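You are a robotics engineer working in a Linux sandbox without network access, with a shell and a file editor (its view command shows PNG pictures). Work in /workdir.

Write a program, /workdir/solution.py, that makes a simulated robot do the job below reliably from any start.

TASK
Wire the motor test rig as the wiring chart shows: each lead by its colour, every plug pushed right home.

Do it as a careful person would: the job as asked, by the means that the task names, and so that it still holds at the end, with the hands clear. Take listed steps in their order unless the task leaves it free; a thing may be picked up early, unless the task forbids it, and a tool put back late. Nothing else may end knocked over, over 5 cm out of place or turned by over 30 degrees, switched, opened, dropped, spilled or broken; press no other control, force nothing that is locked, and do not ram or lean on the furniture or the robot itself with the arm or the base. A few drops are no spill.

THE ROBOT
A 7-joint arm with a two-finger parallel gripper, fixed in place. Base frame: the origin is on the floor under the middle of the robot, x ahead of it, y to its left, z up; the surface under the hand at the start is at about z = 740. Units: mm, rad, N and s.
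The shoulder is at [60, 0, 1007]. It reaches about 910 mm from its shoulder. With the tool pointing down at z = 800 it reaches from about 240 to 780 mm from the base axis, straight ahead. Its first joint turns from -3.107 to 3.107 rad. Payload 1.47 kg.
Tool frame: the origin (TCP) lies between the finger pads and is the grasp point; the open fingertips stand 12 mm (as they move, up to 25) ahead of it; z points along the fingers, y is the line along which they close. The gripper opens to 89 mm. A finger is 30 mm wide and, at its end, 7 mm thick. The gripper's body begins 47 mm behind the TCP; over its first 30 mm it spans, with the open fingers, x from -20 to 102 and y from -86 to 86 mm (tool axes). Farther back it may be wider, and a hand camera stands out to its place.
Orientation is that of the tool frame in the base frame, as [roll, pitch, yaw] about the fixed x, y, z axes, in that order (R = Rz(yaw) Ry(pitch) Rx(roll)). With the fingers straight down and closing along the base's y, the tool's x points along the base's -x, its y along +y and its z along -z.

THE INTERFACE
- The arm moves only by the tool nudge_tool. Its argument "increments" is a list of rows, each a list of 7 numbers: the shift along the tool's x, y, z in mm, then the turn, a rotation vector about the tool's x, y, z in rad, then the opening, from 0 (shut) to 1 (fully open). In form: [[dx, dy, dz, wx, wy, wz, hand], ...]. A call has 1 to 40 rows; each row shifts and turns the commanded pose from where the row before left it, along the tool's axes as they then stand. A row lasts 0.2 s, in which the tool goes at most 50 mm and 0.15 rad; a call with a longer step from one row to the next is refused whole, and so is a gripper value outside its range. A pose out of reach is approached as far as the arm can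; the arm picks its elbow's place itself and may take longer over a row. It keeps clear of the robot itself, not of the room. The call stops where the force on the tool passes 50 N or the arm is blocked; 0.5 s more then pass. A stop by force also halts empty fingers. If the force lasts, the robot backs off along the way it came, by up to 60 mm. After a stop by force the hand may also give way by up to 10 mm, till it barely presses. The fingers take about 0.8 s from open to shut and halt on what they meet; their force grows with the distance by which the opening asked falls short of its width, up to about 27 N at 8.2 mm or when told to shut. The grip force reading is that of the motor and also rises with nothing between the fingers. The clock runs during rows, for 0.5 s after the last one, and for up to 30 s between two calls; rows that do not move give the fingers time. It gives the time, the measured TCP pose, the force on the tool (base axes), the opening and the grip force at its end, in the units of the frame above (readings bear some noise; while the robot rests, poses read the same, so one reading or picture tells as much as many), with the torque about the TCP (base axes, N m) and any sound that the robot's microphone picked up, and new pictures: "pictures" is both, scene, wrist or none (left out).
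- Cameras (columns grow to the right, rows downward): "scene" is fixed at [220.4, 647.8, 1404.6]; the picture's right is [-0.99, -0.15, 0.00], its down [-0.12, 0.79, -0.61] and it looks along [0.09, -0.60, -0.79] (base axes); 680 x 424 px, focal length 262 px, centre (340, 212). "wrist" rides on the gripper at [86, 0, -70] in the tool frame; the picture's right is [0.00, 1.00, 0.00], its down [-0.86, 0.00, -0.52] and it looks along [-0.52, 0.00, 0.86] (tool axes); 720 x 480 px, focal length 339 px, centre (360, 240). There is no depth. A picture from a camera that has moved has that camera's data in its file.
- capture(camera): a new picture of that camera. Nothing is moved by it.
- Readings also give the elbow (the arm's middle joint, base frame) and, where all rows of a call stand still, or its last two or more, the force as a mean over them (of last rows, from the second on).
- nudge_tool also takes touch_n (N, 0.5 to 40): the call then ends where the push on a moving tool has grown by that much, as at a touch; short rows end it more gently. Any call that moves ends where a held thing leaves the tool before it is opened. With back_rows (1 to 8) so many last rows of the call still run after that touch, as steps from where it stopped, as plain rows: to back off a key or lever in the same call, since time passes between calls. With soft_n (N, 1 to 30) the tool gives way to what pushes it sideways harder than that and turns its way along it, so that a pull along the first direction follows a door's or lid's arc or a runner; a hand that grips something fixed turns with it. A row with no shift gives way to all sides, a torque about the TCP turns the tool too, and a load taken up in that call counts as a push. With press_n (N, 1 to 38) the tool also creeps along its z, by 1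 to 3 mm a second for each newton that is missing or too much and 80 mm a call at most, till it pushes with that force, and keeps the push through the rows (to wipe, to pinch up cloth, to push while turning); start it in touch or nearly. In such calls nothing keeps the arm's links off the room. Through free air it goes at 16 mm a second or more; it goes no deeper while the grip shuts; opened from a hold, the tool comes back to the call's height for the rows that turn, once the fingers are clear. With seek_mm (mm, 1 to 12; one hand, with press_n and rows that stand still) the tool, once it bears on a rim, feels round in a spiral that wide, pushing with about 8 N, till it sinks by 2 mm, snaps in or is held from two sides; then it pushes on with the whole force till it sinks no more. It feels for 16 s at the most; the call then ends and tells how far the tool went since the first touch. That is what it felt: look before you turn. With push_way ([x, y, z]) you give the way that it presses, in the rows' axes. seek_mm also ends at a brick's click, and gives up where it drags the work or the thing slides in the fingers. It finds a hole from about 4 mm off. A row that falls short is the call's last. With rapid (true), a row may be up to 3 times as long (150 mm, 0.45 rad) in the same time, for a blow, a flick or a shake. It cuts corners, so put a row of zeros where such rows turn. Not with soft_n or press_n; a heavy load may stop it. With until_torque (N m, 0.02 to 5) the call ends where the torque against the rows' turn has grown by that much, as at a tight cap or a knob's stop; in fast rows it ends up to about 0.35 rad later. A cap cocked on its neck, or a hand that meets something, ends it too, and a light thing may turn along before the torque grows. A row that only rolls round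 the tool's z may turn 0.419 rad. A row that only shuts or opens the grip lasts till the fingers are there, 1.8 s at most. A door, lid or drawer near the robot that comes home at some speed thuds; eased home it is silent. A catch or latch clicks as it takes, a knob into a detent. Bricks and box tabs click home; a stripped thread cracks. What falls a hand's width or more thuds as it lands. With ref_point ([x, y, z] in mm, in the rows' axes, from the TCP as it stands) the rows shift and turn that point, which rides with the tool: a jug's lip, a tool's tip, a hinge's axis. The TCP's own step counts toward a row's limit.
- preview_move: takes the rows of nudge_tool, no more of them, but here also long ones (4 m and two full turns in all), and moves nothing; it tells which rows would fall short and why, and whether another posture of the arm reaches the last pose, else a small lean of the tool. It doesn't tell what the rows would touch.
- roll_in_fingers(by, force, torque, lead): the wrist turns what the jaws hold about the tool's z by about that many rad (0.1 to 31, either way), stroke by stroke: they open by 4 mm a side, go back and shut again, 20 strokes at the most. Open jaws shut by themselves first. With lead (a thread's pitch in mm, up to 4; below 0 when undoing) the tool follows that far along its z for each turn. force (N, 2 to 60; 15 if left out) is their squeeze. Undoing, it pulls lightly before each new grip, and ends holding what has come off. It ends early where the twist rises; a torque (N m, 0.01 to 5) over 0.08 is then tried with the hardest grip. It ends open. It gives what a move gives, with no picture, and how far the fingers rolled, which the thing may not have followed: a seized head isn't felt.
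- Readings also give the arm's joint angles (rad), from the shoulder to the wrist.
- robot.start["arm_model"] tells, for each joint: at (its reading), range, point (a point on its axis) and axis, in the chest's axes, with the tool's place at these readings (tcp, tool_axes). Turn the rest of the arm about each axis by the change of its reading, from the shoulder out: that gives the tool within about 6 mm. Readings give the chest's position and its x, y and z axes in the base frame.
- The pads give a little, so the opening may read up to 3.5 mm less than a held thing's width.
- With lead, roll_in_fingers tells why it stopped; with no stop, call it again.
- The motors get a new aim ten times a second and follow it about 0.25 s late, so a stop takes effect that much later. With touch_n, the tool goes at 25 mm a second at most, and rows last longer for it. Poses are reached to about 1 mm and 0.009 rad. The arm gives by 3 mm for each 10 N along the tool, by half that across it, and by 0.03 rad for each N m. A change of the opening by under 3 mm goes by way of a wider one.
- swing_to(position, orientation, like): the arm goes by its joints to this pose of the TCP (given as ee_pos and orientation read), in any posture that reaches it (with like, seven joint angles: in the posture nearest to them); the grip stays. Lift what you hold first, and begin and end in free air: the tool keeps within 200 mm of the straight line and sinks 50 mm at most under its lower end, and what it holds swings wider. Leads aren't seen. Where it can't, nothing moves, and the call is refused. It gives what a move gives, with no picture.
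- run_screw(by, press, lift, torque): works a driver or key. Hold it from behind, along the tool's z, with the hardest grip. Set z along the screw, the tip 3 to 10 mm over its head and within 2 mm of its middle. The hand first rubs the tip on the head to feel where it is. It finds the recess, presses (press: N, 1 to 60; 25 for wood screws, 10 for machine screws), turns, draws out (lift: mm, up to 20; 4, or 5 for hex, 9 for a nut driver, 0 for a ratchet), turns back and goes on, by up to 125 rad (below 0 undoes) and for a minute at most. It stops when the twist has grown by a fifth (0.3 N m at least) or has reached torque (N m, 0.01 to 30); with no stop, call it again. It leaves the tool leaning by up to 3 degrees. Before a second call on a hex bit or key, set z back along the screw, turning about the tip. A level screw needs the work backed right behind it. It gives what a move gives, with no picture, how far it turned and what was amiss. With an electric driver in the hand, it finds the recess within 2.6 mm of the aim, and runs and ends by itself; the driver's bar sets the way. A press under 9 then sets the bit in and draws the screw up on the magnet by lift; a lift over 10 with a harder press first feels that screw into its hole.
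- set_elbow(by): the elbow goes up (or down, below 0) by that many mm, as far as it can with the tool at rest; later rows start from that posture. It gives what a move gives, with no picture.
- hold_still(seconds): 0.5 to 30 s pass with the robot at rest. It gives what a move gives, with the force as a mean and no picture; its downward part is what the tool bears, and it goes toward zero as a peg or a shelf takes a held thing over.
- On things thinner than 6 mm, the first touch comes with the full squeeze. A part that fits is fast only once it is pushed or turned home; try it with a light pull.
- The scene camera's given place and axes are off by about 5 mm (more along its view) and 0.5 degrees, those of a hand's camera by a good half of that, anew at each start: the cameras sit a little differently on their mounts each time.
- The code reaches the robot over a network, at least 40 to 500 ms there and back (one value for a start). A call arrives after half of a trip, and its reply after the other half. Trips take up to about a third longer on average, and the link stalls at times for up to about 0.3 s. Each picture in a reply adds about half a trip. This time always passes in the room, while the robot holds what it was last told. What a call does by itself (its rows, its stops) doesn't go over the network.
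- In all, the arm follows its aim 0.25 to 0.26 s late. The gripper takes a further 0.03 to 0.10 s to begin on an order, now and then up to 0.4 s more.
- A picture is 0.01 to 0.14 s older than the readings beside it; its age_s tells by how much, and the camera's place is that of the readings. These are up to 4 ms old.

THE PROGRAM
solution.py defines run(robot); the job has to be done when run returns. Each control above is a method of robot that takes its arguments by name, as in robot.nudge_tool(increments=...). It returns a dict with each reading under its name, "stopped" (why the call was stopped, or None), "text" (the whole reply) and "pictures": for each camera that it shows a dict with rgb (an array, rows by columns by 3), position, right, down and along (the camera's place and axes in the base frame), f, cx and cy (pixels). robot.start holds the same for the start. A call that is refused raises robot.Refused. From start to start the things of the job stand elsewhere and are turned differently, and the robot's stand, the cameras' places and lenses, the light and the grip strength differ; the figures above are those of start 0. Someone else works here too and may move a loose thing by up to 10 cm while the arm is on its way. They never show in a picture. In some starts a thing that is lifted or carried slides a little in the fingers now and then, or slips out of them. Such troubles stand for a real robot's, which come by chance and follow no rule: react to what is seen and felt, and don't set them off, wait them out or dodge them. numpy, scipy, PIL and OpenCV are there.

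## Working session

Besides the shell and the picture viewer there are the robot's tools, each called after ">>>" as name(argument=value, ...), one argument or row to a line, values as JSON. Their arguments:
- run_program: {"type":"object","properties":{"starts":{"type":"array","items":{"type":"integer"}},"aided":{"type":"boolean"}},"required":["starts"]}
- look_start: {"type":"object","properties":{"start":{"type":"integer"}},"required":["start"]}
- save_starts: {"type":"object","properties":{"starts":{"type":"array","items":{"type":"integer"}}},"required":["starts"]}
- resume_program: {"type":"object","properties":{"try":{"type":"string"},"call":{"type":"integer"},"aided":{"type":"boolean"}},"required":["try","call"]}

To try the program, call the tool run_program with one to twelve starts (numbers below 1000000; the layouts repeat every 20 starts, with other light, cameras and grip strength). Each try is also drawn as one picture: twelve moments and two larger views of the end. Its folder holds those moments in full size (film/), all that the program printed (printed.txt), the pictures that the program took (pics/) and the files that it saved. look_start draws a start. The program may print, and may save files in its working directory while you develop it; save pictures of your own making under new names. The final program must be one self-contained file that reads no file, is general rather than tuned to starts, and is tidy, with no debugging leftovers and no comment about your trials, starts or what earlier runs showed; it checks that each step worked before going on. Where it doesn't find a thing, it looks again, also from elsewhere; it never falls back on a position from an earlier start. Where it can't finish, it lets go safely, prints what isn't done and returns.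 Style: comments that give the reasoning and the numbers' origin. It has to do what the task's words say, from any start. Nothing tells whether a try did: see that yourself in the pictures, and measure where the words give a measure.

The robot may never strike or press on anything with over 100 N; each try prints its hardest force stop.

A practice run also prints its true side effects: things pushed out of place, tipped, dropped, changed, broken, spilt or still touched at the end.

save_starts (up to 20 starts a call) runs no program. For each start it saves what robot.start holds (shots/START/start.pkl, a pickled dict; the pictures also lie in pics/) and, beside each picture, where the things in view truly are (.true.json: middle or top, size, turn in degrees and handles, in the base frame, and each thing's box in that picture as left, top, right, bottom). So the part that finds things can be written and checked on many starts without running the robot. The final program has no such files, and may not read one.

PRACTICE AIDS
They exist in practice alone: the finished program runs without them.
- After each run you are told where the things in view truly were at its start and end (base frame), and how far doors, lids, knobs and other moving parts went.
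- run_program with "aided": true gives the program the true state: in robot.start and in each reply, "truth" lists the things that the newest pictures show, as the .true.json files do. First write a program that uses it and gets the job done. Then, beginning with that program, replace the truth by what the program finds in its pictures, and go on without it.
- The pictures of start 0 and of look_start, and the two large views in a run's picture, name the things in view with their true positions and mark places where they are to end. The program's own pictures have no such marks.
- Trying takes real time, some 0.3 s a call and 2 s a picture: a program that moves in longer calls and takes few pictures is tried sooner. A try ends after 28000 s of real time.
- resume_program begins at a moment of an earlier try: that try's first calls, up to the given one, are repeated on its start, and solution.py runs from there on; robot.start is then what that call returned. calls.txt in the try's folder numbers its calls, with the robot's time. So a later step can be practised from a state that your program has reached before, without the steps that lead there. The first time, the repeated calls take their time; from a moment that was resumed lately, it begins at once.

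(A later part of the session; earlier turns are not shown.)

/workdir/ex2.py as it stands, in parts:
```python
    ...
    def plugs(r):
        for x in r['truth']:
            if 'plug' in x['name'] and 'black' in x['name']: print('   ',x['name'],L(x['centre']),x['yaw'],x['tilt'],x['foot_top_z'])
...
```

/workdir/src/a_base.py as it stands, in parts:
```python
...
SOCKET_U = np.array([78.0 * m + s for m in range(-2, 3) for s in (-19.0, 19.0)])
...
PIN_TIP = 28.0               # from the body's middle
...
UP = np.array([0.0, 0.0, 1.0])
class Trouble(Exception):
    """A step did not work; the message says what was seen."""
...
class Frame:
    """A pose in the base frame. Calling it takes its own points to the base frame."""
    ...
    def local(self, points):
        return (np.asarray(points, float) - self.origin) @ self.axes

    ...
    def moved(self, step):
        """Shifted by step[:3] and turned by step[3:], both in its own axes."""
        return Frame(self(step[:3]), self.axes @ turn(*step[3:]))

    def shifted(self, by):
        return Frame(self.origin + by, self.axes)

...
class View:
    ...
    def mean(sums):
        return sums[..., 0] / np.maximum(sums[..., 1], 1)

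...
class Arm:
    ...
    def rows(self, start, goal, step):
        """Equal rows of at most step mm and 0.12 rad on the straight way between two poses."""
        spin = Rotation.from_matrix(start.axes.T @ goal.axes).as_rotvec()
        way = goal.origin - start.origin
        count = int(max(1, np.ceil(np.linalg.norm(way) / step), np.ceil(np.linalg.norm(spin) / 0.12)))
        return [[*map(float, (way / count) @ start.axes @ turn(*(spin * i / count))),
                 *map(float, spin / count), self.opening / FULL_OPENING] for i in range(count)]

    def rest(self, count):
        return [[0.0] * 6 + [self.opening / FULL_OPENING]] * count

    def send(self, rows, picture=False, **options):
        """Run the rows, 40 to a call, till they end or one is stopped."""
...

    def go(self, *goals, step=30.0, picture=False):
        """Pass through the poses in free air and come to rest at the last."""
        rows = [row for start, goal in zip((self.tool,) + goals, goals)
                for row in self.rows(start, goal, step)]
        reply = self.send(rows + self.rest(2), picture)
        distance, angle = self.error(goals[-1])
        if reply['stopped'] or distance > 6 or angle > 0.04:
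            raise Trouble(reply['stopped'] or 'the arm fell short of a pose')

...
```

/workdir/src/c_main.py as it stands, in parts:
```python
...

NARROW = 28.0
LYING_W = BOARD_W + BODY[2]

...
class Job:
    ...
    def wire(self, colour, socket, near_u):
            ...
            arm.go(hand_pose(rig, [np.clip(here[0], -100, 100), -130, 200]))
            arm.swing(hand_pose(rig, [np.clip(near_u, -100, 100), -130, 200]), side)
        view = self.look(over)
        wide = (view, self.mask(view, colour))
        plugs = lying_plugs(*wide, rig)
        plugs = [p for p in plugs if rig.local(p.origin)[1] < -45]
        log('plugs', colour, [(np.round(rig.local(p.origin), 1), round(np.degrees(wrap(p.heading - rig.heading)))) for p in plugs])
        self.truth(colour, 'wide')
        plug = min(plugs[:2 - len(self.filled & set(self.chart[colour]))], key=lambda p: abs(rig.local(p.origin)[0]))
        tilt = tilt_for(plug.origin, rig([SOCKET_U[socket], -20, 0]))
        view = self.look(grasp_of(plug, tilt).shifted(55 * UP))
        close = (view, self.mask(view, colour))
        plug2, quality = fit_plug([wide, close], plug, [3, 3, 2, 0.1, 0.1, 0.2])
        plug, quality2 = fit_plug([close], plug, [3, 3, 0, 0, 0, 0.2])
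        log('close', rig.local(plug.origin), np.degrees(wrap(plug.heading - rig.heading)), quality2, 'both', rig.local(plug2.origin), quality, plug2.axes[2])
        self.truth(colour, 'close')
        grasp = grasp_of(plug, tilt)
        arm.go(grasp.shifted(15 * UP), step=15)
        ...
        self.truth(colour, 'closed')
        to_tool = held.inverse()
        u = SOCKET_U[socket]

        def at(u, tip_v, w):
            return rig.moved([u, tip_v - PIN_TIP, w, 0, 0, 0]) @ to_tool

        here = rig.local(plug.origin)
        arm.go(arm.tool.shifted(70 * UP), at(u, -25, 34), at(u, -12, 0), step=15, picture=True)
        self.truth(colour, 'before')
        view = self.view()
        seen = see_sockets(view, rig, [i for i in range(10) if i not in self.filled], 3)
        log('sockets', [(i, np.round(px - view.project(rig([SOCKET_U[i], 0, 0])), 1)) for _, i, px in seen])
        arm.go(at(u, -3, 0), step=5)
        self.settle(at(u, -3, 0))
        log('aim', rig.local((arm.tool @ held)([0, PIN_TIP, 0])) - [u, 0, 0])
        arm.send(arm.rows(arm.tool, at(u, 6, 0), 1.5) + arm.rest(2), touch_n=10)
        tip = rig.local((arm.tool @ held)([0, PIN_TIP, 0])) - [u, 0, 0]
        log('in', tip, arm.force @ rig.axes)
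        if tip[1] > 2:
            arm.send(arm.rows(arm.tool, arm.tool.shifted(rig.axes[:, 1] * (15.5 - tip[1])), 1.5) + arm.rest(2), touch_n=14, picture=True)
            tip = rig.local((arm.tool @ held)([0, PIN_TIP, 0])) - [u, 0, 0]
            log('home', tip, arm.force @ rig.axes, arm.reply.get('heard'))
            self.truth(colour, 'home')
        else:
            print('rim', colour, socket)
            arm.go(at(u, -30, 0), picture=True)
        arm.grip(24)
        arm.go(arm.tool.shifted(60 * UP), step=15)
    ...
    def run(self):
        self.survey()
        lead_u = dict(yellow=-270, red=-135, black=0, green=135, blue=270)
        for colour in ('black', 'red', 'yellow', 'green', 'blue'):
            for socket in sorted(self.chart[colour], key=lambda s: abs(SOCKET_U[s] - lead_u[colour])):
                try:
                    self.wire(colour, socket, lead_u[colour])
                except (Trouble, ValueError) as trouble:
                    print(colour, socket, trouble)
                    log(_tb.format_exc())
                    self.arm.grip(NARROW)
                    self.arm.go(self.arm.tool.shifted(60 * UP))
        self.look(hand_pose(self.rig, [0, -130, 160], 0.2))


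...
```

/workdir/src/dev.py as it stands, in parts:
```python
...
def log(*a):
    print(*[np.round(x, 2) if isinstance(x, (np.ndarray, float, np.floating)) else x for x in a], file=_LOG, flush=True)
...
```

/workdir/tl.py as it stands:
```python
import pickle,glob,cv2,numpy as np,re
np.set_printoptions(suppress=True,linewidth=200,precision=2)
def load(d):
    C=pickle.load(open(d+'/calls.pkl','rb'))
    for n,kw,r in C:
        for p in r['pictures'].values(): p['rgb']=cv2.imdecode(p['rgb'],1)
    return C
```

View /workdir/runs/009_start0/film.png

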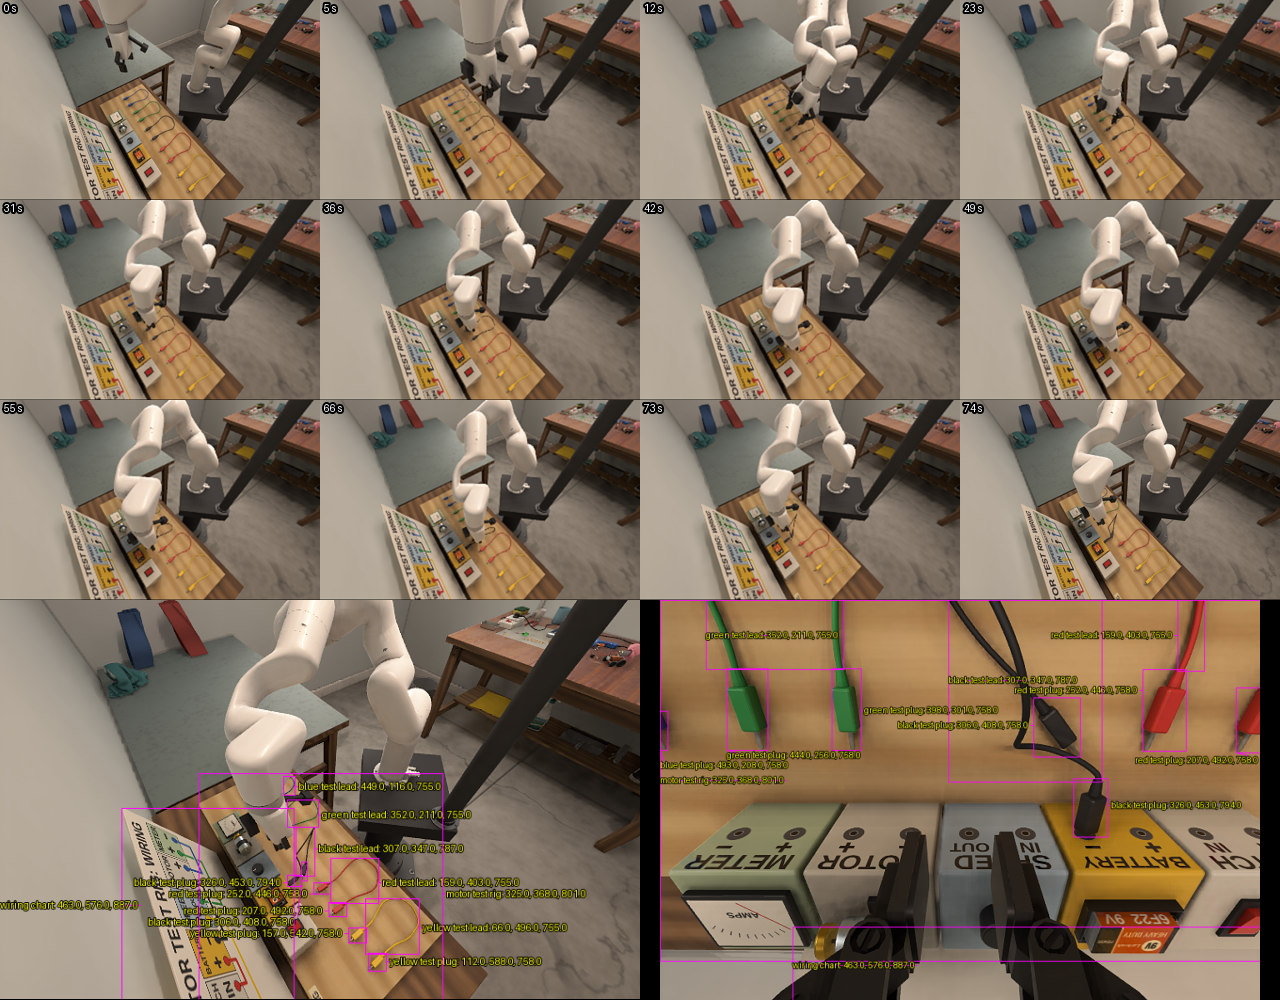

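```bash
cd /workdir && python3 - <<'E'
s=open('src/c_main.py').read()
s=s.replace("""        plug = min(plugs[:2 - len(self.filled & set(self.chart[colour]))], key=lambda p: abs(rig.local(p.origin)[0]))
""","""        plug = min(plugs[:2 - len(self.filled & set(self.chart[colour]))], key=lambda p: abs(rig.local(p.origin)[0] - SOCKET_U[socket]))
""")
old=s[s.index("        arm.go(at(u, -3, 0), step=5)"):s.index("        if tip[1] > 2:")]
new='''        for du, dw in (OFFS.pop(0), (0, 0)):
            arm.go(at(u + du, -3, dw), step=5)
            log('aim', du, dw, rig.local((arm.tool @ held)([0, PIN_TIP, 0])) - [u, 0, 0])
            arm.send(arm.rows(arm.tool, at(u + du, 5, dw), 1.0) + arm.rest(2), touch_n=7)
            tip = rig.local((arm.tool @ held)([0, PIN_TIP, 0])) - [u, 0, 0]
            log('in', tip, arm.force @ rig.axes)
            if tip[1] > 2:
                break
'''
s=s.replace(old,new)
s=s.replace("(15.5 - tip[1])), 1.5) + arm.rest(2), touch_n=14","(15.0 - tip[1])), 1.0) + arm.rest(2), touch_n=11")
s=s.replace("NARROW = 28.0","NARROW = 28.0\nOFFS = [(1,0), (0,1.5), (-1.5,0), (0,-1.5), (2,0), (0,2), (-2.5,0), (0,-2.5), (3,0), (0,3)]")
s=s.replace("""            for socket in sorted(self.chart[colour], key=lambda s: abs(SOCKET_U[s] - lead_u[colour])):""","""            for socket in ORDER[colour]:""")
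s=s.replace("NARROW = 28.0","NARROW = 28.0\nORDER = dict(black=(3,6), red=(2,1), green=(5,8), yellow=(0,4), blue=(7,9))")
s=s.replace("""        arm.go(arm.tool.shifted(70 * UP), at(u, -25, 34), at(u, -12, 0), step=15, picture=True)
""","""        if not 10.5 < arm.width < 13.5:
            raise Trouble('width')
        arm.go(arm.tool.shifted(70 * UP), at(u, -35, 34), at(u, -12, 0), step=15, picture=True, touch_n=8)
""")
open('src/c_main.py','w').write(s)
s=open('src/a_base.py').read()
s=s.replace("def go(self, *goals, step=30.0, picture=False):","def go(self, *goals, step=30.0, picture=False, **options):").replace("reply = self.send(rows + self.rest(2), picture)","reply = self.send(rows + self.rest(2), picture, **options)")
open('src/a_base.py','w').write(s)
E
cat src/a_base.py src/b_plug.py src/c_main.py src/dev.py > solution.py
```

```text
(no output)
```

>>> run_program(
  starts=[0,9],
  aided=true,
)

```text
start 0: the program ran to its end; ended at 248 s after 92 calls; force stops 0; side effects: none; picture: runs/010_start0/film.png
truly, at the start (base frame, mm): red test lead middle [150.0, 425.0, 755.0]; red test plug middle [195.0, 516.0, 758.0], turned -45.0 degrees; red test plug middle [240.0, 471.0, 758.0], turned -45.0 degrees; yellow test lead middle [54.0, 521.0, 755.0]; yellow test plug middle [100.0, 612.0, 758.0], turned -45.0 degrees; yellow test plug middle [145.0, 566.0, 758.0], turned -45.0 degrees; green test lead middle [340.0, 234.0, 755.0]; green test plug middle [386.0, 325.0, 758.0], turned -45.0 degrees; green test plug middle [431.0, 280.0, 758.0], turned -45.0 degrees; blue test lead middle [436.0, 139.0, 755.0]; blue test plug middle [482.0, 230.0, 758.0], turned -45.0 degrees; blue test plug middle [527.0, 185.0, 758.0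], turned -45.0 degrees; black test lead middle [245.0, 330.0, 755.0]; black test plug middle [291.0, 421.0, 758.0], turned -45.0 degrees; black test plug middle [336.0, 375.0, 758.0], turned -45.0 degrees; motor test rig middle [311.0, 396.0, 801.0], turned -45.0 degrees
truly, at the end (base frame, mm): red test lead middle [200.0, 435.0, 766.0]; red test plug middle [239.0, 503.0, 758.0], turned -53.0 degrees; red test plug middle [284.0, 506.0, 794.0], turned -45.0 degrees; yellow test lead middle [229.0, 453.0, 784.0]; yellow test plug middle [341.0, 453.0, 794.0], turned -45.0 degrees; yellow test plug middle [232.0, 564.0, 794.0], turned -45.0 degrees; green test lead middle [318.0, 312.0, 766.0]; green test plug middle [369.0, 427.0, 794.0], turned -45.0 degrees; green test plug middle [430.0, 287.0, 758.0], turned -74.0 degrees; blue test lead middle [436.0, 139.0, 755.0]; blue test plug middle [482.0, 230.0, 758.0], turned -45.0 degrees; blue test plug middle [527.0, 185.0, 758.0], turned -45.0 degrees; black test lead middle [289.0, 374.0, 773.0]; black test plug middle [313.0, 481.0, 794.0], turned -45.0 degrees; black test plug middle [396.0, 398.0, 794.0], turned -45.0 degrees; motor test rig middle [311.0, 396.0, 801.0], turned -45.0 degrees
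rim red 1
CRASH tattr(s.r, name)(**kw)
             ~~~~~~~~~~~~~~~~~~^^^^^^
    return self._answer()
           ~~~~~~~~~~~~^^
Refused: it found no way there; nothing moved

start 9: the program ran to its end; ended at 400 s after 130 calls; force stops 0; side effects: none; picture: runs/010_start9/film.png
truly, at the start (base frame, mm): red test lead middle [389.0, 389.0, 755.0]; red test plug middle [434.0, 480.0, 758.0], turned -44.0 degrees; red test plug middle [479.0, 435.0, 758.0], turned -44.0 degrees; yellow test lead middle [293.0, 483.0, 755.0]; yellow test plug middle [383.0, 530.0, 758.0], turned -44.0 degrees; green test lead middle [582.0, 200.0, 755.0]; green test plug middle [627.0, 291.0, 758.0], turned -44.0 degrees; green test plug middle [672.0, 246.0, 758.0], turned -44.0 degrees; blue test lead middle [679.0, 105.0, 755.0]; blue test plug middle [723.0, 197.0, 758.0], turned -44.0 degrees; blue test plug middle [769.0, 152.0, 758.0], turned -44.0 degrees; black test lead middle [485.0, 294.0, 755.0]; black test plug middle [530.0, 386.0, 758.0], turned -44.0 degrees; black test plug middle [576.0, 341.0, 758.0], turned -44.0 degrees
truly, at the end (base frame, mm): red test lead middle [447.0, 422.0, 773.0]; red test plug middle [497.0, 502.0, 794.0], turned -44.0 degrees; red test plug middle [525.0, 474.0, 794.0], turned -44.0 degrees; yellow test lead middle [470.0, 415.0, 786.0]; yellow test plug middle [582.0, 420.0, 794.0], turned -45.0 degrees; yellow test plug middle [470.0, 528.0, 794.0], turned -44.0 degrees; green test lead middle [585.0, 286.0, 774.0]; green test plug middle [609.0, 393.0, 794.0], turned -44.0 degrees; green test plug middle [693.0, 310.0, 794.0], turned -45.0 degrees; blue test lead middle [627.0, 244.0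, 775.0]; blue test plug middle [665.0, 338.0, 794.0], turned -44.0 degrees; blue test plug middle [720.0, 283.0, 794.0], turned -44.0 degrees; black test lead middle [530.0, 339.0, 773.0]; black test plug middle [552.0, 446.0, 794.0], turned -44.0 degrees; black test plug middle [637.0, 365.0, 794.0], turned -45.0 degrees; motor test rig middle [551.0, 361.0, 801.0], turned -44.0 degrees
truly, parts that move: light switch rocker turns from -7 (shut) to 7 (open) degrees: 7 at the start, 7 to 7 on the way, 7 at the end
```

```bash
cd /workdir; for s in 0 9; do grep -E "^(aim|in |home|plugs|grasp err|held|close)|truth (closed|before).*tool \[ *-?[0-9]\.|stopped|swing" runs/010_start$s/log.txt | cut -c1-170; done | grep -E "^(aim|in |home|plugs)|stopped|swing"
```

```text
# 1 swing t 5.0 0 [267.0, 351.7, 1083.8] F [0.4, -0.3, 0.1] w 88.9 q [-0.68  0.66  2.12  1.92 -0.55  1.59 -2.41]   
plugs black [(array([ 31.8, -74.3, -36. ]), -1), (array([-32.2, -74.1, -36. ]), 1)]
aim 1 0 [ 1.47 -3.84 -0.38]
in [ 0.05  4.59 -0.29] [ 0.28 -3.63  0.85]
home [ 0.02 12.07 -0.02] [ 2.26 -8.07  2.61] None
plugs black [(array([ 30.5, -73.2, -36. ]), -6)]
aim 0 1.5 [-1.27 -2.17  0.54]
in [ 0.25  3.77 -0.19] [-0.5  -2.75 -2.6 ]
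home [ 0.21 12.5  -0.05] [ 0.56 -7.97  0.06] snap
plugs red [(array([-167.1,  -74. ,  -36. ]), 1), (array([-103.1,  -73.9,  -36. ]), 0)]
aim -1.5 0 [-1.51 -2.73  0.11]
# 39 nudge t 105.4 10 [274.7, 497.3, 817.5] F [0.0, 0.2, -0.2] w 12.1 q [ 0.24  0.78  1.1   1.87 -0.83  1.04 -2.23]   stopped in row 9: the force on the tool changed by a
in [-0.06  2.49  0.09] [-0.14  0.14 -0.2 ]
# 40 nudge t 108.6 15 [280.3, 503.0, 817.8] F [0.0, -1.0, 0.0] w 12.1 q [ 0.27  0.8   1.08  1.82 -0.82  1.07 -2.25] PIC  stopped in row 13: the force on the tool changed 
home [ 0.   10.19 -0.02] [ 0.71 -0.71  0.  ] None
plugs red [(array([-167.1,  -74.2,  -36. ]), 1)]
aim 0 -1.5 [ 0.06 -1.8  -1.51]
# 50 nudge t 132.5 9 [244.3, 522.5, 817.5] F [-0.7, 1.1, 1.9] w 11.9 q [ 0.35  0.79  1.06  1.82 -0.81  1.03 -2.19]   stopped in row 6: the force on the tool changed by as
in [0.24 1.95 0.29] [-1.27  0.28  1.9 ]
aim 0 0 [ 0.56 -3.93 -1.75]
# 52 nudge t 136.0 12 [243.4, 522.3, 817.0] F [0.2, -1.4, 0.6] w 11.9 q [ 0.35  0.79  1.06  1.82 -0.81  1.03 -2.19]   stopped in row 9: the force on the tool changed by a
in [-0.22  1.09 -0.35] [ 1.13 -0.85  0.6 ]
plugs yellow [(array([-301.9,  -74.3,  -36. ]), 3), (array([-237.9,  -74.2,  -36. ]), -3)]
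aim 2 0 [ 1.37 -3.13  0.92]
in [0.25 3.45 0.11] [-2.8  -2.67 -0.07]
home [ 0.18 12.85 -0.09] [-0.34 -8.28  2.72] snap
plugs yellow [(array([-297.4,  -72.2,  -36. ]), 17), (array([-302.,  -58.,  -36.]), 19)]
aim 0 2 [-0.68 -2.62  1.53]
in [0.03 3.18 0.33] [-0.65 -3.18 -3.57]
home [ 0.25 11.57  0.09] [-0.21 -8.15 -3.07] None
plugs green [(array([167.3, -74.1, -36. ]), 0), (array([103.2, -74.1, -36. ]), 1)]
aim -2.5 0 [-1.84 -1.57 -0.13]
# 85 nudge t 234.3 9 [352.4, 412.6, 816.6] F [0.2, -1.3, 1.3] w 11.9 q [-0.05  0.66  1.11  2.03 -0.76  0.93 -2.46]   stopped in row 6: the force on the tool changed by as
in [-1.48  0.14 -0.73] [ 1.06 -0.78  1.3 ]
aim 0 0 [-0.78 -2.94  0.04]
in [-0.03  3.79 -0.07] [ 0.71 -2.97  0.67]
home [-0.03 12.73 -0.04] [ 1.67 -8.1   2.73] snap
# 92 swing_to EXC it found no way there; nothing moved
    arm.swing(hand_pose(rig, [np.clip(near_u, -100, 100), -130, 200]), side)
  File "solution.py", line 332, in swing
    self.note(self.robot.swing_to(
# 1 swing t 8.0 0 [505.6, 321.8, 1083.7] F [-0.2, -0.1, 0.1] w 88.9 q [ 1.43  0.44 -1.09  1.36  0.39  1.56  2.72]   
plugs black [(array([-32. , -74.5, -36. ]), 1), (array([ 32. , -74.4, -36. ]), -1)]
aim 1 0 [ 1.13 -2.99  0.2 ]
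in [ 0.25  5.51 -0.07] [-0.93 -2.71  0.86]
home [ 0.56 11.93 -0.  ] [-1.48 -8.16  2.51] None
plugs black [(array([ 30.7, -73.7, -36. ]), -6)]
aim 0 1.5 [-0.4  -3.93  0.89]
in [ 0.36  4.9  -0.05] [-0.6  -3.16 -2.96]
home [ 0.52 12.86  0.01] [ -1.8  -10.17   0.56] snap
# 33 swing t 102.2 0 [440.8, 392.4, 995.3] F [0.1, 0.3, 0.1] w 27.9 q [-0.13  0.48  1.16  1.64 -0.45  1.32 -2.83]   
plugs red [(array([-103.3,  -74.4,  -36. ]), -1), (array([-167.1,  -74.6,  -36. ]), 1)]
aim -1.5 0 [-0.99 -3.42 -0.48]
in [ 0.45  3.81 -0.01] [ 1.86 -2.98  1.2 ]
home [ 0.52 12.83  0.02] [ 2.6  -7.67  2.18] snap
plugs red [(array([-166.9,  -74. ,  -36. ]), 1), (array([-164.7,  -91. ,  -36. ]), -166)]
aim 0 -1.5 [-0.36 -3.02 -2.36]
in [ 0.33  3.94 -0.19] [ 1.19 -3.99  1.11]
home [ 0.6  13.56 -0.39] [ 1.72 -9.59  3.88] snap
plugs yellow [(array([-301.9,  -74. ,  -36. ]), 3), (array([-237.6,  -74.1,  -36. ]), -4)]
aim 2 0 [ 1.72 -2.52 -0.75]
in [0.62 3.32 0.07] [-1.91 -1.81 -1.17]
home [ 0.53 13.95  0.  ] [-1.43 -8.02  1.53] snap
plugs yellow [(array([-297. ,  -71.7,  -36. ]), 17), (array([-300.3,  -60.8,  -36. ]), 16)]
aim 0 2 [-0.   -3.44  2.1 ]
in [ 0.54  3.42 -0.1 ] [ 0.47 -2.47 -2.87]
home [ 0.26 13.4  -0.5 ] [ 0.49 -8.58 -1.34] snap
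# 79 swing t 247.1 0 [584.1, 252.8, 995.2] F [-0.4, -0.5, 0.7] w 28.1 q [ 1.18  0.56 -1.    1.46  0.48  1.38  2.5 ]   
plugs green [(array([103.1, -74.7, -36. ]), 1), (array([167.1, -74.9, -36. ]), -1)]
aim -2.5 0 [-3.21 -3.54 -0.2 ]
# 87 nudge t 272.7 11 [591.1, 379.3, 816.3] F [-0.9, -2.2, -0.1] w 11.9 q [ 1.12  0.96 -0.78  1.3   0.67  1.16  2.63]   stopped in row 8: the force on the tool changed by
in [-2.43 -0.03 -0.14] [ 0.9 -2.2 -0.1]
aim 0 0 [ 0.06 -2.52  0.  ]
in [ 0.47  3.47 -0.03] [ 0.44 -2.71  0.87]
home [ 0.61 13.71 -0.07] [ 0.06 -8.51  1.57] snap
plugs green [(array([159.8, -70.3, -36. ]), -28)]
aim 0 -2.5 [ 0.08 -2.87 -1.93]
# 100 nudge t 307.9 10 [676.2, 294.0, 816.8] F [0.1, -0.5, 1.6] w 11.6 q [ 0.89  0.96 -0.73  1.27  0.73  1.06  2.43]   stopped in row 7: the force on the tool changed by 
in [-0.09  0.46 -1.43] [ 0.42 -0.29  1.6 ]
aim 0 0 [-0.34 -2.58 -1.43]
in [ 0.62  3.16 -0.5 ] [ 0.85 -2.85 -2.06]
home [ 0.3  13.19 -0.45] [-0.44 -8.14 -0.82] snap
plugs blue [(array([237.9, -74.6, -36. ]), 2), (array([301.9, -74.6, -36. ]), -1)]
aim 3 0 [ 3.3  -3.51 -0.29]
# 113 nudge t 348.5 11 [650.0, 320.8, 817.2] F [-0.9, -1.4, -0.2] w 12.1 q [ 0.95  0.94 -0.72  1.29  0.68  1.08  2.49]   stopped in row 9: the force on the tool changed b
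in [2.16 0.3  0.07] [ 0.34 -1.63 -0.2 ]
aim 0 0 [ 0.43 -2.76  1.25]
in [0.55 4.19 0.38] [ 0.07 -3.06  0.85]
home [ 0.57 13.79  0.13] [-1.99 -8.92  4.21] snap
plugs blue [(array([291.2, -68.1, -36. ]), -46)]
aim 0 3 [-0.19 -2.9   3.5 ]
in [ 0.77  3.37 -0.35] [ 0.34 -2.85 -3.35]
home [ 0.68 12.19 -0.39] [-1.98 -8.15 -1.38] snap
```

View /workdir/runs/010_start9/film.png

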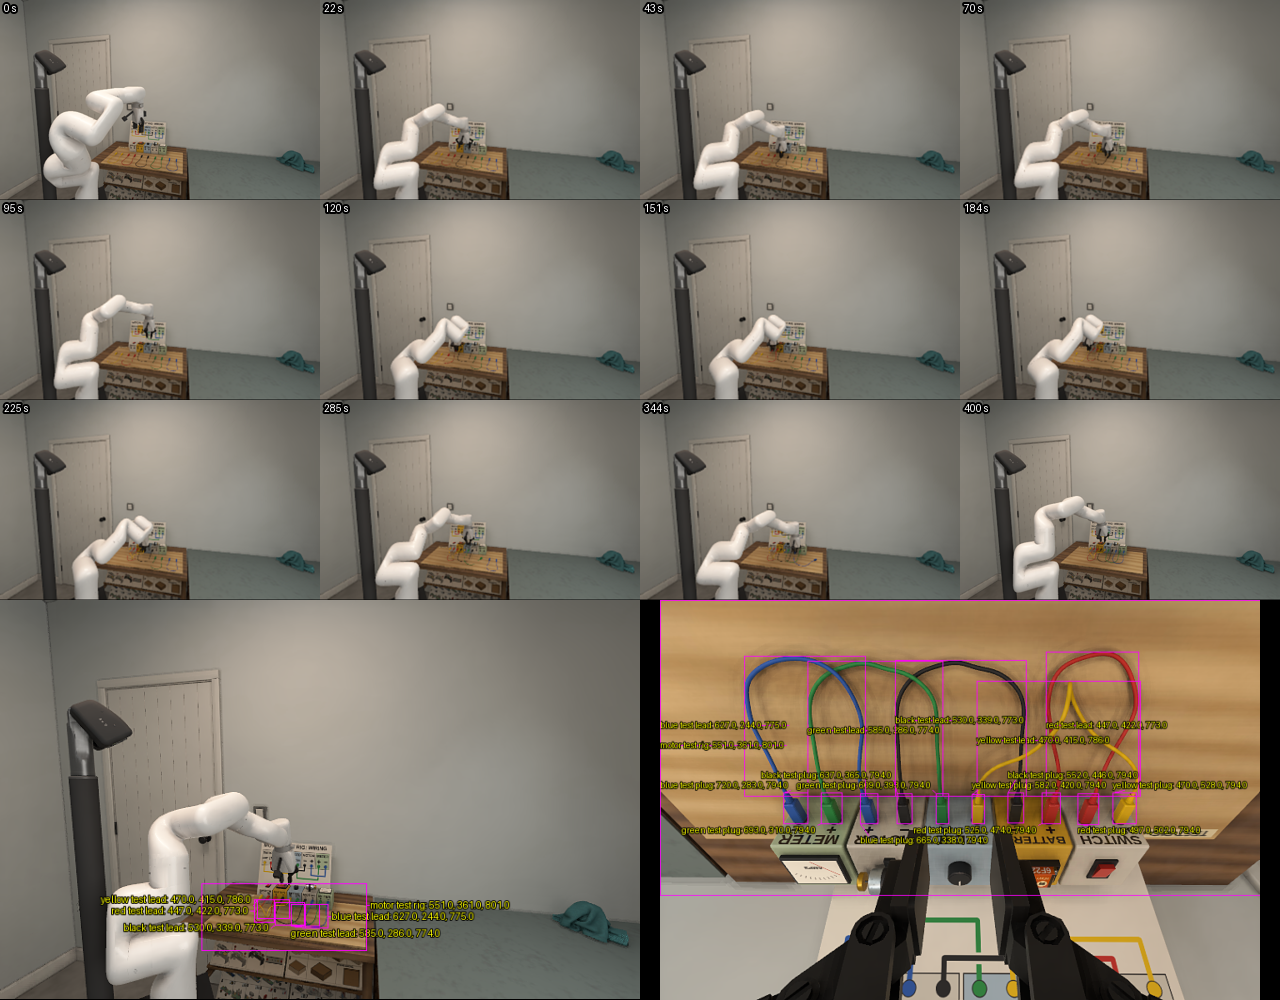

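```bash
cd /workdir && cat src/a_base.py src/b_plug.py > lib.py && cat > an9.py <<'E'
from lib import *
import tl,sys,pickle
C=pickle.load(open(sys.argv[1]+'/calls.pkl','rb'))
def fr(r): return Frame(r['ee_pos'], Rotation.from_euler('xyz', r['orientation']).as_matrix())
aim=None;E=[];prev=None
for k,(n,kw,r) in enumerate(C):
    if 'ee_pos' not in r: continue
    m=fr(r)
    if n=='swing_to': aim=Frame(kw['position'],Rotation.from_euler('xyz', kw['orientation']).as_matrix())
    elif n=='start': aim=m
    else:
        for row in kw['increments']: aim=aim.moved(row[:6])
    e=aim.local(m.origin); a=Rotation.from_matrix(aim.axes.T@m.axes).as_rotvec()
    if k<int(sys.argv[2]): print(k,n[:5],len(kw.get('increments',[])),np.round(e,1),np.round(a*1000),np.round(np.linalg.norm(r['contact_force'])),(r['stopped'] or '')[:200])
    if r['stopped']: aim=m
    elif np.linalg.norm(r['contact_force'])<1.5: E.append(e)
E=np.array(E);print(E.mean(0),E.std(0),np.diff(E,axis=0).std(0))
E
python3 an9.py runs/010_start9 45; python3 - <<'E'
import pickle
C=pickle.load(open('/workdir/runs/009_start0/calls.pkl','rb'))
for k in (29,30,31): print(k,C[k][2]['text'][-900:],'\n',C[k][2].keys())
C=pickle.load(open('/workdir/runs/010_start0/calls.pkl','rb'))
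print(C[39][2]['stopped'])
E
tail -12 runs/009_start9/log.txt | head -3; grep stopped runs/009_start9/log.txt
```

```text
0 start 0 [0. 0. 0.] [0. 0. 0.] 1.0 
1 swing 0 [ 0.3 -0.2  0.3] [2. 0. 2.] 0.0 
2 nudge 3 [-0.3 -0.3 -0.3] [3. 0. 5.] 1.0 
3 nudge 5 [0.1 0.2 0.5] [0. 2. 2.] 0.0 
4 nudge 9 [-0.  -0.5  0.1] [ 2.  2. -6.] 1.0 
5 nudge 5 [-0.7  0.2  0.4] [-1.  1. -3.] 1.0 
6 nudge 5 [-0.  -0.1  0.1] [-0. -1.  3.] 1.0 
7 nudge 9 [ 0.  -0.2 -0.1] [-1.  3. -1.] 1.0 
8 nudge 10 [-0.4  0.1  0.5] [ 3. -3.  1.] 1.0 
9 nudge 3 [-0.5  0.2  0.4] [ 0. -2. -1.] 1.0 
10 nudge 6 [ 0.4 -0.3  0.2] [-1.  5.  1.] 0.0 
11 nudge 6 [ 0.5 -0.   0.1] [3. 3. 3.] 1.0 
12 nudge 5 [ 0.2  0.3 -0.2] [4. 3. 3.] 1.0 
13 nudge 6 [0.3 0.5 0.3] [6. 3. 4.] 1.0 
14 nudge 3 [0.3 0.5 0.2] [6. 3. 4.] 0.0 
15 nudge 12 [0.4 0.2 0.3] [-1.  5. -3.] 1.0 
16 nudge 4 [0.4 0.2 0.1] [1. 5. 0.] 1.0 
17 nudge 10 [-0.1  0.9  0.3] [-1.  1. -1.] 2.0 
18 nudge 12 [2.9 0.5 0.1] [-3.  5. -1.] 9.0 
19 nudge 3 [2.9 0.5 0.1] [-3.  5. -1.] 1.0 
20 nudge 6 [0.3 0.3 0. ] [-3.  5. -1.] 1.0 
21 nudge 6 [ 0.2  0.5 -0.2] [ 2.  3. -2.] 1.0 
22 nudge 6 [0.5 0.2 0.2] [ 3.  2. -6.] 1.0 
23 nudge 5 [0.2 0.5 0.2] [ 2.  2. -0.] 1.0 
24 nudge 6 [1.  0.3 1. ] [ 3.  3. -3.] 0.0 
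25 nudge 3 [0.9 0.2 0.9] [ 3.  3. -3.] 1.0 
26 nudge 13 [0.9 0.5 0.2] [ 1. -1.  0.] 1.0 
27 nudge 4 [1.8 1.  0.7] [1. 3. 4.] 1.0 
28 nudge 11 [1.7 0.4 1.9] [-0. 13. -2.] 5.0 
29 nudge 13 [3.8 0.2 1.9] [-0. 14. -2.] 11.0 
30 nudge 3 [3.8 0.2 2. ] [-0. 16. -2.] 0.0 
31 nudge 6 [0.6 0.6 0.1] [ 5.  2. -1.] 1.0 
32 nudge 8 [ 0.7  1.  -0.3] [-2.  1.  3.] 1.0 
33 swing 0 [-0.2  0.2 -0.3] [-4. -0.  3.] 0.0 
34 nudge 5 [ 0.4  0.7 -0.2] [ 0.  4. -1.] 1.0 
35 nudge 6 [-0.8 -0.2 -0.9] [ 2.  1. -1.] 0.0 
36 nudge 5 [-0.4  0.1 -1.1] [ 1. -1.  1.] 1.0 
37 nudge 6 [-0.1  0.  -0.1] [ 1. -3.  3.] 1.0 
38 nudge 3 [-0.1  0.  -0.2] [ 1. -3.  3.] 1.0 
39 nudge 11 [-0.6  1.1 -0.5] [ 0. -5.  4.] 1.0 
40 nudge 4 [-0.2  0.4 -0.2] [ 2.  0. -2.] 1.0 
41 nudge 11 [ 0.9 -1.3 -0.2] [6. 0. 4.] 4.0 
42 nudge 14 [ 3.  -1.4 -0.4] [8. 5. 4.] 8.0 
43 nudge 3 [ 3.1 -1.3 -0.4] [8. 5. 4.] 1.0 
44 nudge 6 [ 0.8 -0.4  0.1] [-4. -2.  4.] 1.0 
[0.23 0.18 0.07] [1.09 0.59 0.64] [1.34 0.57 0.68]
29 time: 65.6
ee_pos: [283.4, 421.8, 790.1]
orientation: [3.138, 0.016, -2.508]
contact_force: [1.3, -6.1, 19.8]
mean force: [1.68, 3.25, 5.65]
torque: [-0.21, 0.06, -0.1]
gripper_width: 5.2
grip_force: 23.4
joint angles: [-0.021, 0.702, 1.159, 2.161, -0.894, 0.866, -2.077]
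elbow: [267.5, 44.4, 1218.9]
joints allow a turn about the tool's z of: [5.76, -1.047]
chest position: [-0.2, -0.2, 1007.0]
chest axes: [[1.0, 0.0, 0.0001], [0.0, 1.0, 0.0002], [-0.0001, -0.0002, 1.0]]
stopped in row 3: the held thing left the tool; the commanded pose is now the measured one 
 dict_keys(['stopped', 'text', 'time', 'ee_pos', 'orientation', 'contact_force', 'mean force', 'torque', 'gripper_width', 'grip_force', 'joint angles', 'elbow', "joints allow a turn about the tool's z of", 'chest position', 'chest axes', 'stopped in row 3', 'truth', 'pictures'])
30 time: 69.6
ee_pos: [364.6, 384.7, 821.8]
orientation: [3.121, 0.0, -2.337]
contact_force: [-11.9, 11.5, 1.2]
mean force: [-12.09, 10.8, 0.49]
torque: [0.29, 0.32, -0.06]
gripper_width: 2.8
grip_force: 27.4
joint angles: [-0.244, 0.735, 1.253, 2.087, -0.846, 0.977, -2.475]
elbow: [273.9, -0.7, 1213.3]
joints allow a turn about the tool's z of: [6.109, -0.698]
chest position: [-0.4, 0.2, 1007.0]
chest axes: [[1.0, 0.0, 0.0003], [0.0, 1.0, -0.0002], [-0.0003, 0.0002, 1.0]] 
 dict_keys(['stopped', 'text', 'time', 'ee_pos', 'orientation', 'contact_force', 'mean force', 'torque', 'gripper_width', 'grip_force', 'joint angles', 'elbow', "joints allow a turn about the tool's z of", 'chest position', 'chest axes', 'truth', 'pictures'])
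31 time: 72.6
ee_pos: [357.6, 388.7, 823.5]
orientation: [3.102, 0.0, -2.327]
contact_force: [0.1, -0.6, 0.1]
mean force: [-0.64, 0.44, 0.09]
torque: [0.02, 0.02, 0.0]
gripper_width: 27.8
grip_force: 0.0
joint angles: [-0.246, 0.74, 1.265, 2.093, -0.836, 0.97, -2.482]
elbow: [275.2, -0.9, 1212.2]
joints allow a turn about the tool's z of: [5.934, -0.698]
chest position: [-0.1, -0.0, 1007.0]
chest axes: [[1.0, 0.0, 0.0], [0.0, 1.0, 0.0], [0.0, 0.0, 1.0]] 
 dict_keys(['stopped', 'text', 'time', 'ee_pos', 'orientation', 'contact_force', 'mean force', 'torque', 'gripper_width', 'grip_force', 'joint angles', 'elbow', "joints allow a turn about the tool's z of", 'chest position', 'chest axes', 'truth', 'pictures'])
stopped in row 9: the force on the tool changed by as much as was asked; the commanded pose now lies on the row's line, as far along as the tool got
         ~~~~^^^^^
  File "solution.py", line 690, in run
    Job(robot).run()
# 29 nudge t 75.7 3 [522.9, 387.6, 792.1] F [-0.11, 2.49, 7.97] w 2.5 q [ 1.32  0.82 -0.78  1.65  0.7   0.94  2.76] PIC  stopped in row 3: the force on the tool passed its limit at 50 N (the 
    raise Trouble(reply['stopped'] or 'the arm fell short of a pose')
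    raise Trouble(reply['stopped'] or 'the arm fell short of a pose')
    raise Trouble(reply['stopped'] or 'the arm fell short of a pose')
```

```bash
cd /workdir && ls runs/005_start1; grep -h -i "short" runs/005_start*/printed.txt runs/005_start*/log.txt 2>/dev/null | cut -c1-400 | head -5; grep -h -i -o "joints allow.*" runs/005_start1/printed.txt | head -3; python3 - <<'E'
import pickle,glob
for d in sorted(glob.glob('/workdir/runs/*/calls.pkl')):
    C=pickle.load(open(d,'rb'))
    ks=set()
    for c in C:
        if isinstance(c,tuple) and isinstance(c[-1],dict): ks|=set(c[-1])
    print(d,ks-{'stopped', 'text', 'time', 'ee_pos', 'orientation', 'contact_force', 'mean force', 'torque', 'gripper_width', 'grip_force', 'joint angles', 'elbow', "joints allow a turn about the tool's z of", 'chest position', 'chest axes','truth', 'pictures'})
C=pickle.load(open('/workdir/runs/009_start9/calls.pkl','rb'))
print(C[29][2]['stopped'])
C=pickle.load(open('/workdir/runs/010_start9/calls.pkl','rb'))
for c in C[::6]: print(c[2]['joint angles'][2],c[2]['joint angles'][6],c[2].get("joints allow a turn about the tool's z of"))
E
```

```text
calls.txt
film
film.png
pics
printed.txt
solution.py
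  PRE {'stopped': None, 'text': 'would fall short: row 4, 5 (row 4: joint 7 at its end (1 is at the shoulder); short by 0.0 mm and 0.105 rad; another posture of the arm reaches the last pose)', 'would fall short': 'row 4, 5 (row 4: joint 7 at its end (1 is at the shoulder); short by 0.0 mm and 0.105 rad; another posture of the arm reaches the last pose)', 'truth': [{'name': 'red test lead', 'centr
  PRE {'stopped': None, 'text': 'would fall short: row 6, 7, 8, 9, 10 (row 6: joint 7 at its end (1 is at the shoulder); short by 0.0 mm and 0.087 rad; another posture of the arm reaches the last pose)', 'would fall short': 'row 6, 7, 8, 9, 10 (row 6: joint 7 at its end (1 is at the shoulder); short by 0.0 mm and 0.087 rad; another posture of the arm reaches the last pose)', 'truth': [{'name': 're
  PRE {'stopped': None, 'text': 'would fall short: row 6 (row 6: joint 7 at its end (1 is at the shoulder); short by 0.0 mm and 0.052 rad; another posture of the arm reaches the last pose)', 'would fall short': 'row 6 (row 6: joint 7 at its end (1 is at the shoulder); short by 0.0 mm and 0.052 rad; another posture of the arm reaches the last pose)', 'truth': [{'name': 'red test lead', 'centre': [2
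  PRE {'stopped': None, 'text': 'would fall short: row 2, 3, 4, 5 (row 2: joint 7 at its end (1 is at the shoulder); short by 0.0 mm and 0.087 rad; another posture of the arm reaches the last pose)', 'would fall short': 'row 2, 3, 4, 5 (row 2: joint 7 at its end (1 is at the shoulder); short by 0.0 mm and 0.087 rad; another posture of the arm reaches the last pose)', 'truth': [{'name': 'red test l
  PRE {'stopped': None, 'text': 'would fall short: row 8 (row 8: the arm is stretched; short by 38.0 mm and 0.07 rad; no clear posture reaches the last pose from here; it does with the tool turned by [0.454, -0.262, 0.0] rad about the base axes)', 'would fall short': 'row 8 (row 8: the arm is stretched; short by 38.0 mm and 0.07 rad; no clear posture reaches the last pose from here; it does with t
joints allow a turn about the tool's z of: [6.109, 0.0]"]
/workdir/runs/008_start10/calls.pkl {'arm_model'}
/workdir/runs/008_start2/calls.pkl {'arm_model'}
/workdir/runs/008_start53/calls.pkl {'arm_model'}
/workdir/runs/009_start0/calls.pkl {'arm_model', 'heard', 'stopped in row 3'}
/workdir/runs/009_start9/calls.pkl {'stopped in row 3', 'arm_model', 'stops so far', 'heard', 'out of reach, approached as far as the arm can'}
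/workdir/runs/010_start0/calls.pkl {'stopped in row 9', 'arm_model', 'heard', 'stopped in row 13', 'stopped in row 6'}
/workdir/runs/010_start9/calls.pkl {'stopped in row 7', 'stopped in row 9', 'arm_model', 'heard', 'stopped in row 8'}
stopped in row 3: the force on the tool passed its limit at 50 N (the readings are from after the stop); the commanded pose is now the measured one
-0.569 -2.475 None
-0.866 2.616 [0.524, -6.109]
-0.792 2.628 [0.524, -6.283]
-0.761 2.751 [0.349, -6.283]
-0.764 2.599 [0.524, -6.283]
-0.733 2.597 [0.524, -6.109]
0.866 -2.695 [6.283, -0.524]
0.836 -2.779 [6.283, -0.349]
0.836 -2.588 [6.283, -0.524]
0.81 -2.733 [6.283, -0.349]
0.799 -2.498 [6.283, -0.698]
0.836 -2.731 [6.283, -0.349]
0.805 -2.908 [6.283, -0.175]
1.037 -3.032 [6.283, -0.349]
-0.78 2.426 [0.698, -6.283]
-0.766 2.656 [0.524, -6.283]
-0.82 2.817 [0.349, -6.283]
-0.724 2.435 [0.698, -6.109]
-0.7 2.269 [0.873, -5.934]
-0.723 2.496 [0.698, -6.283]
-0.853 3.033 [0.0, -6.283]
-0.649 2.335 [0.873, -6.109]
```

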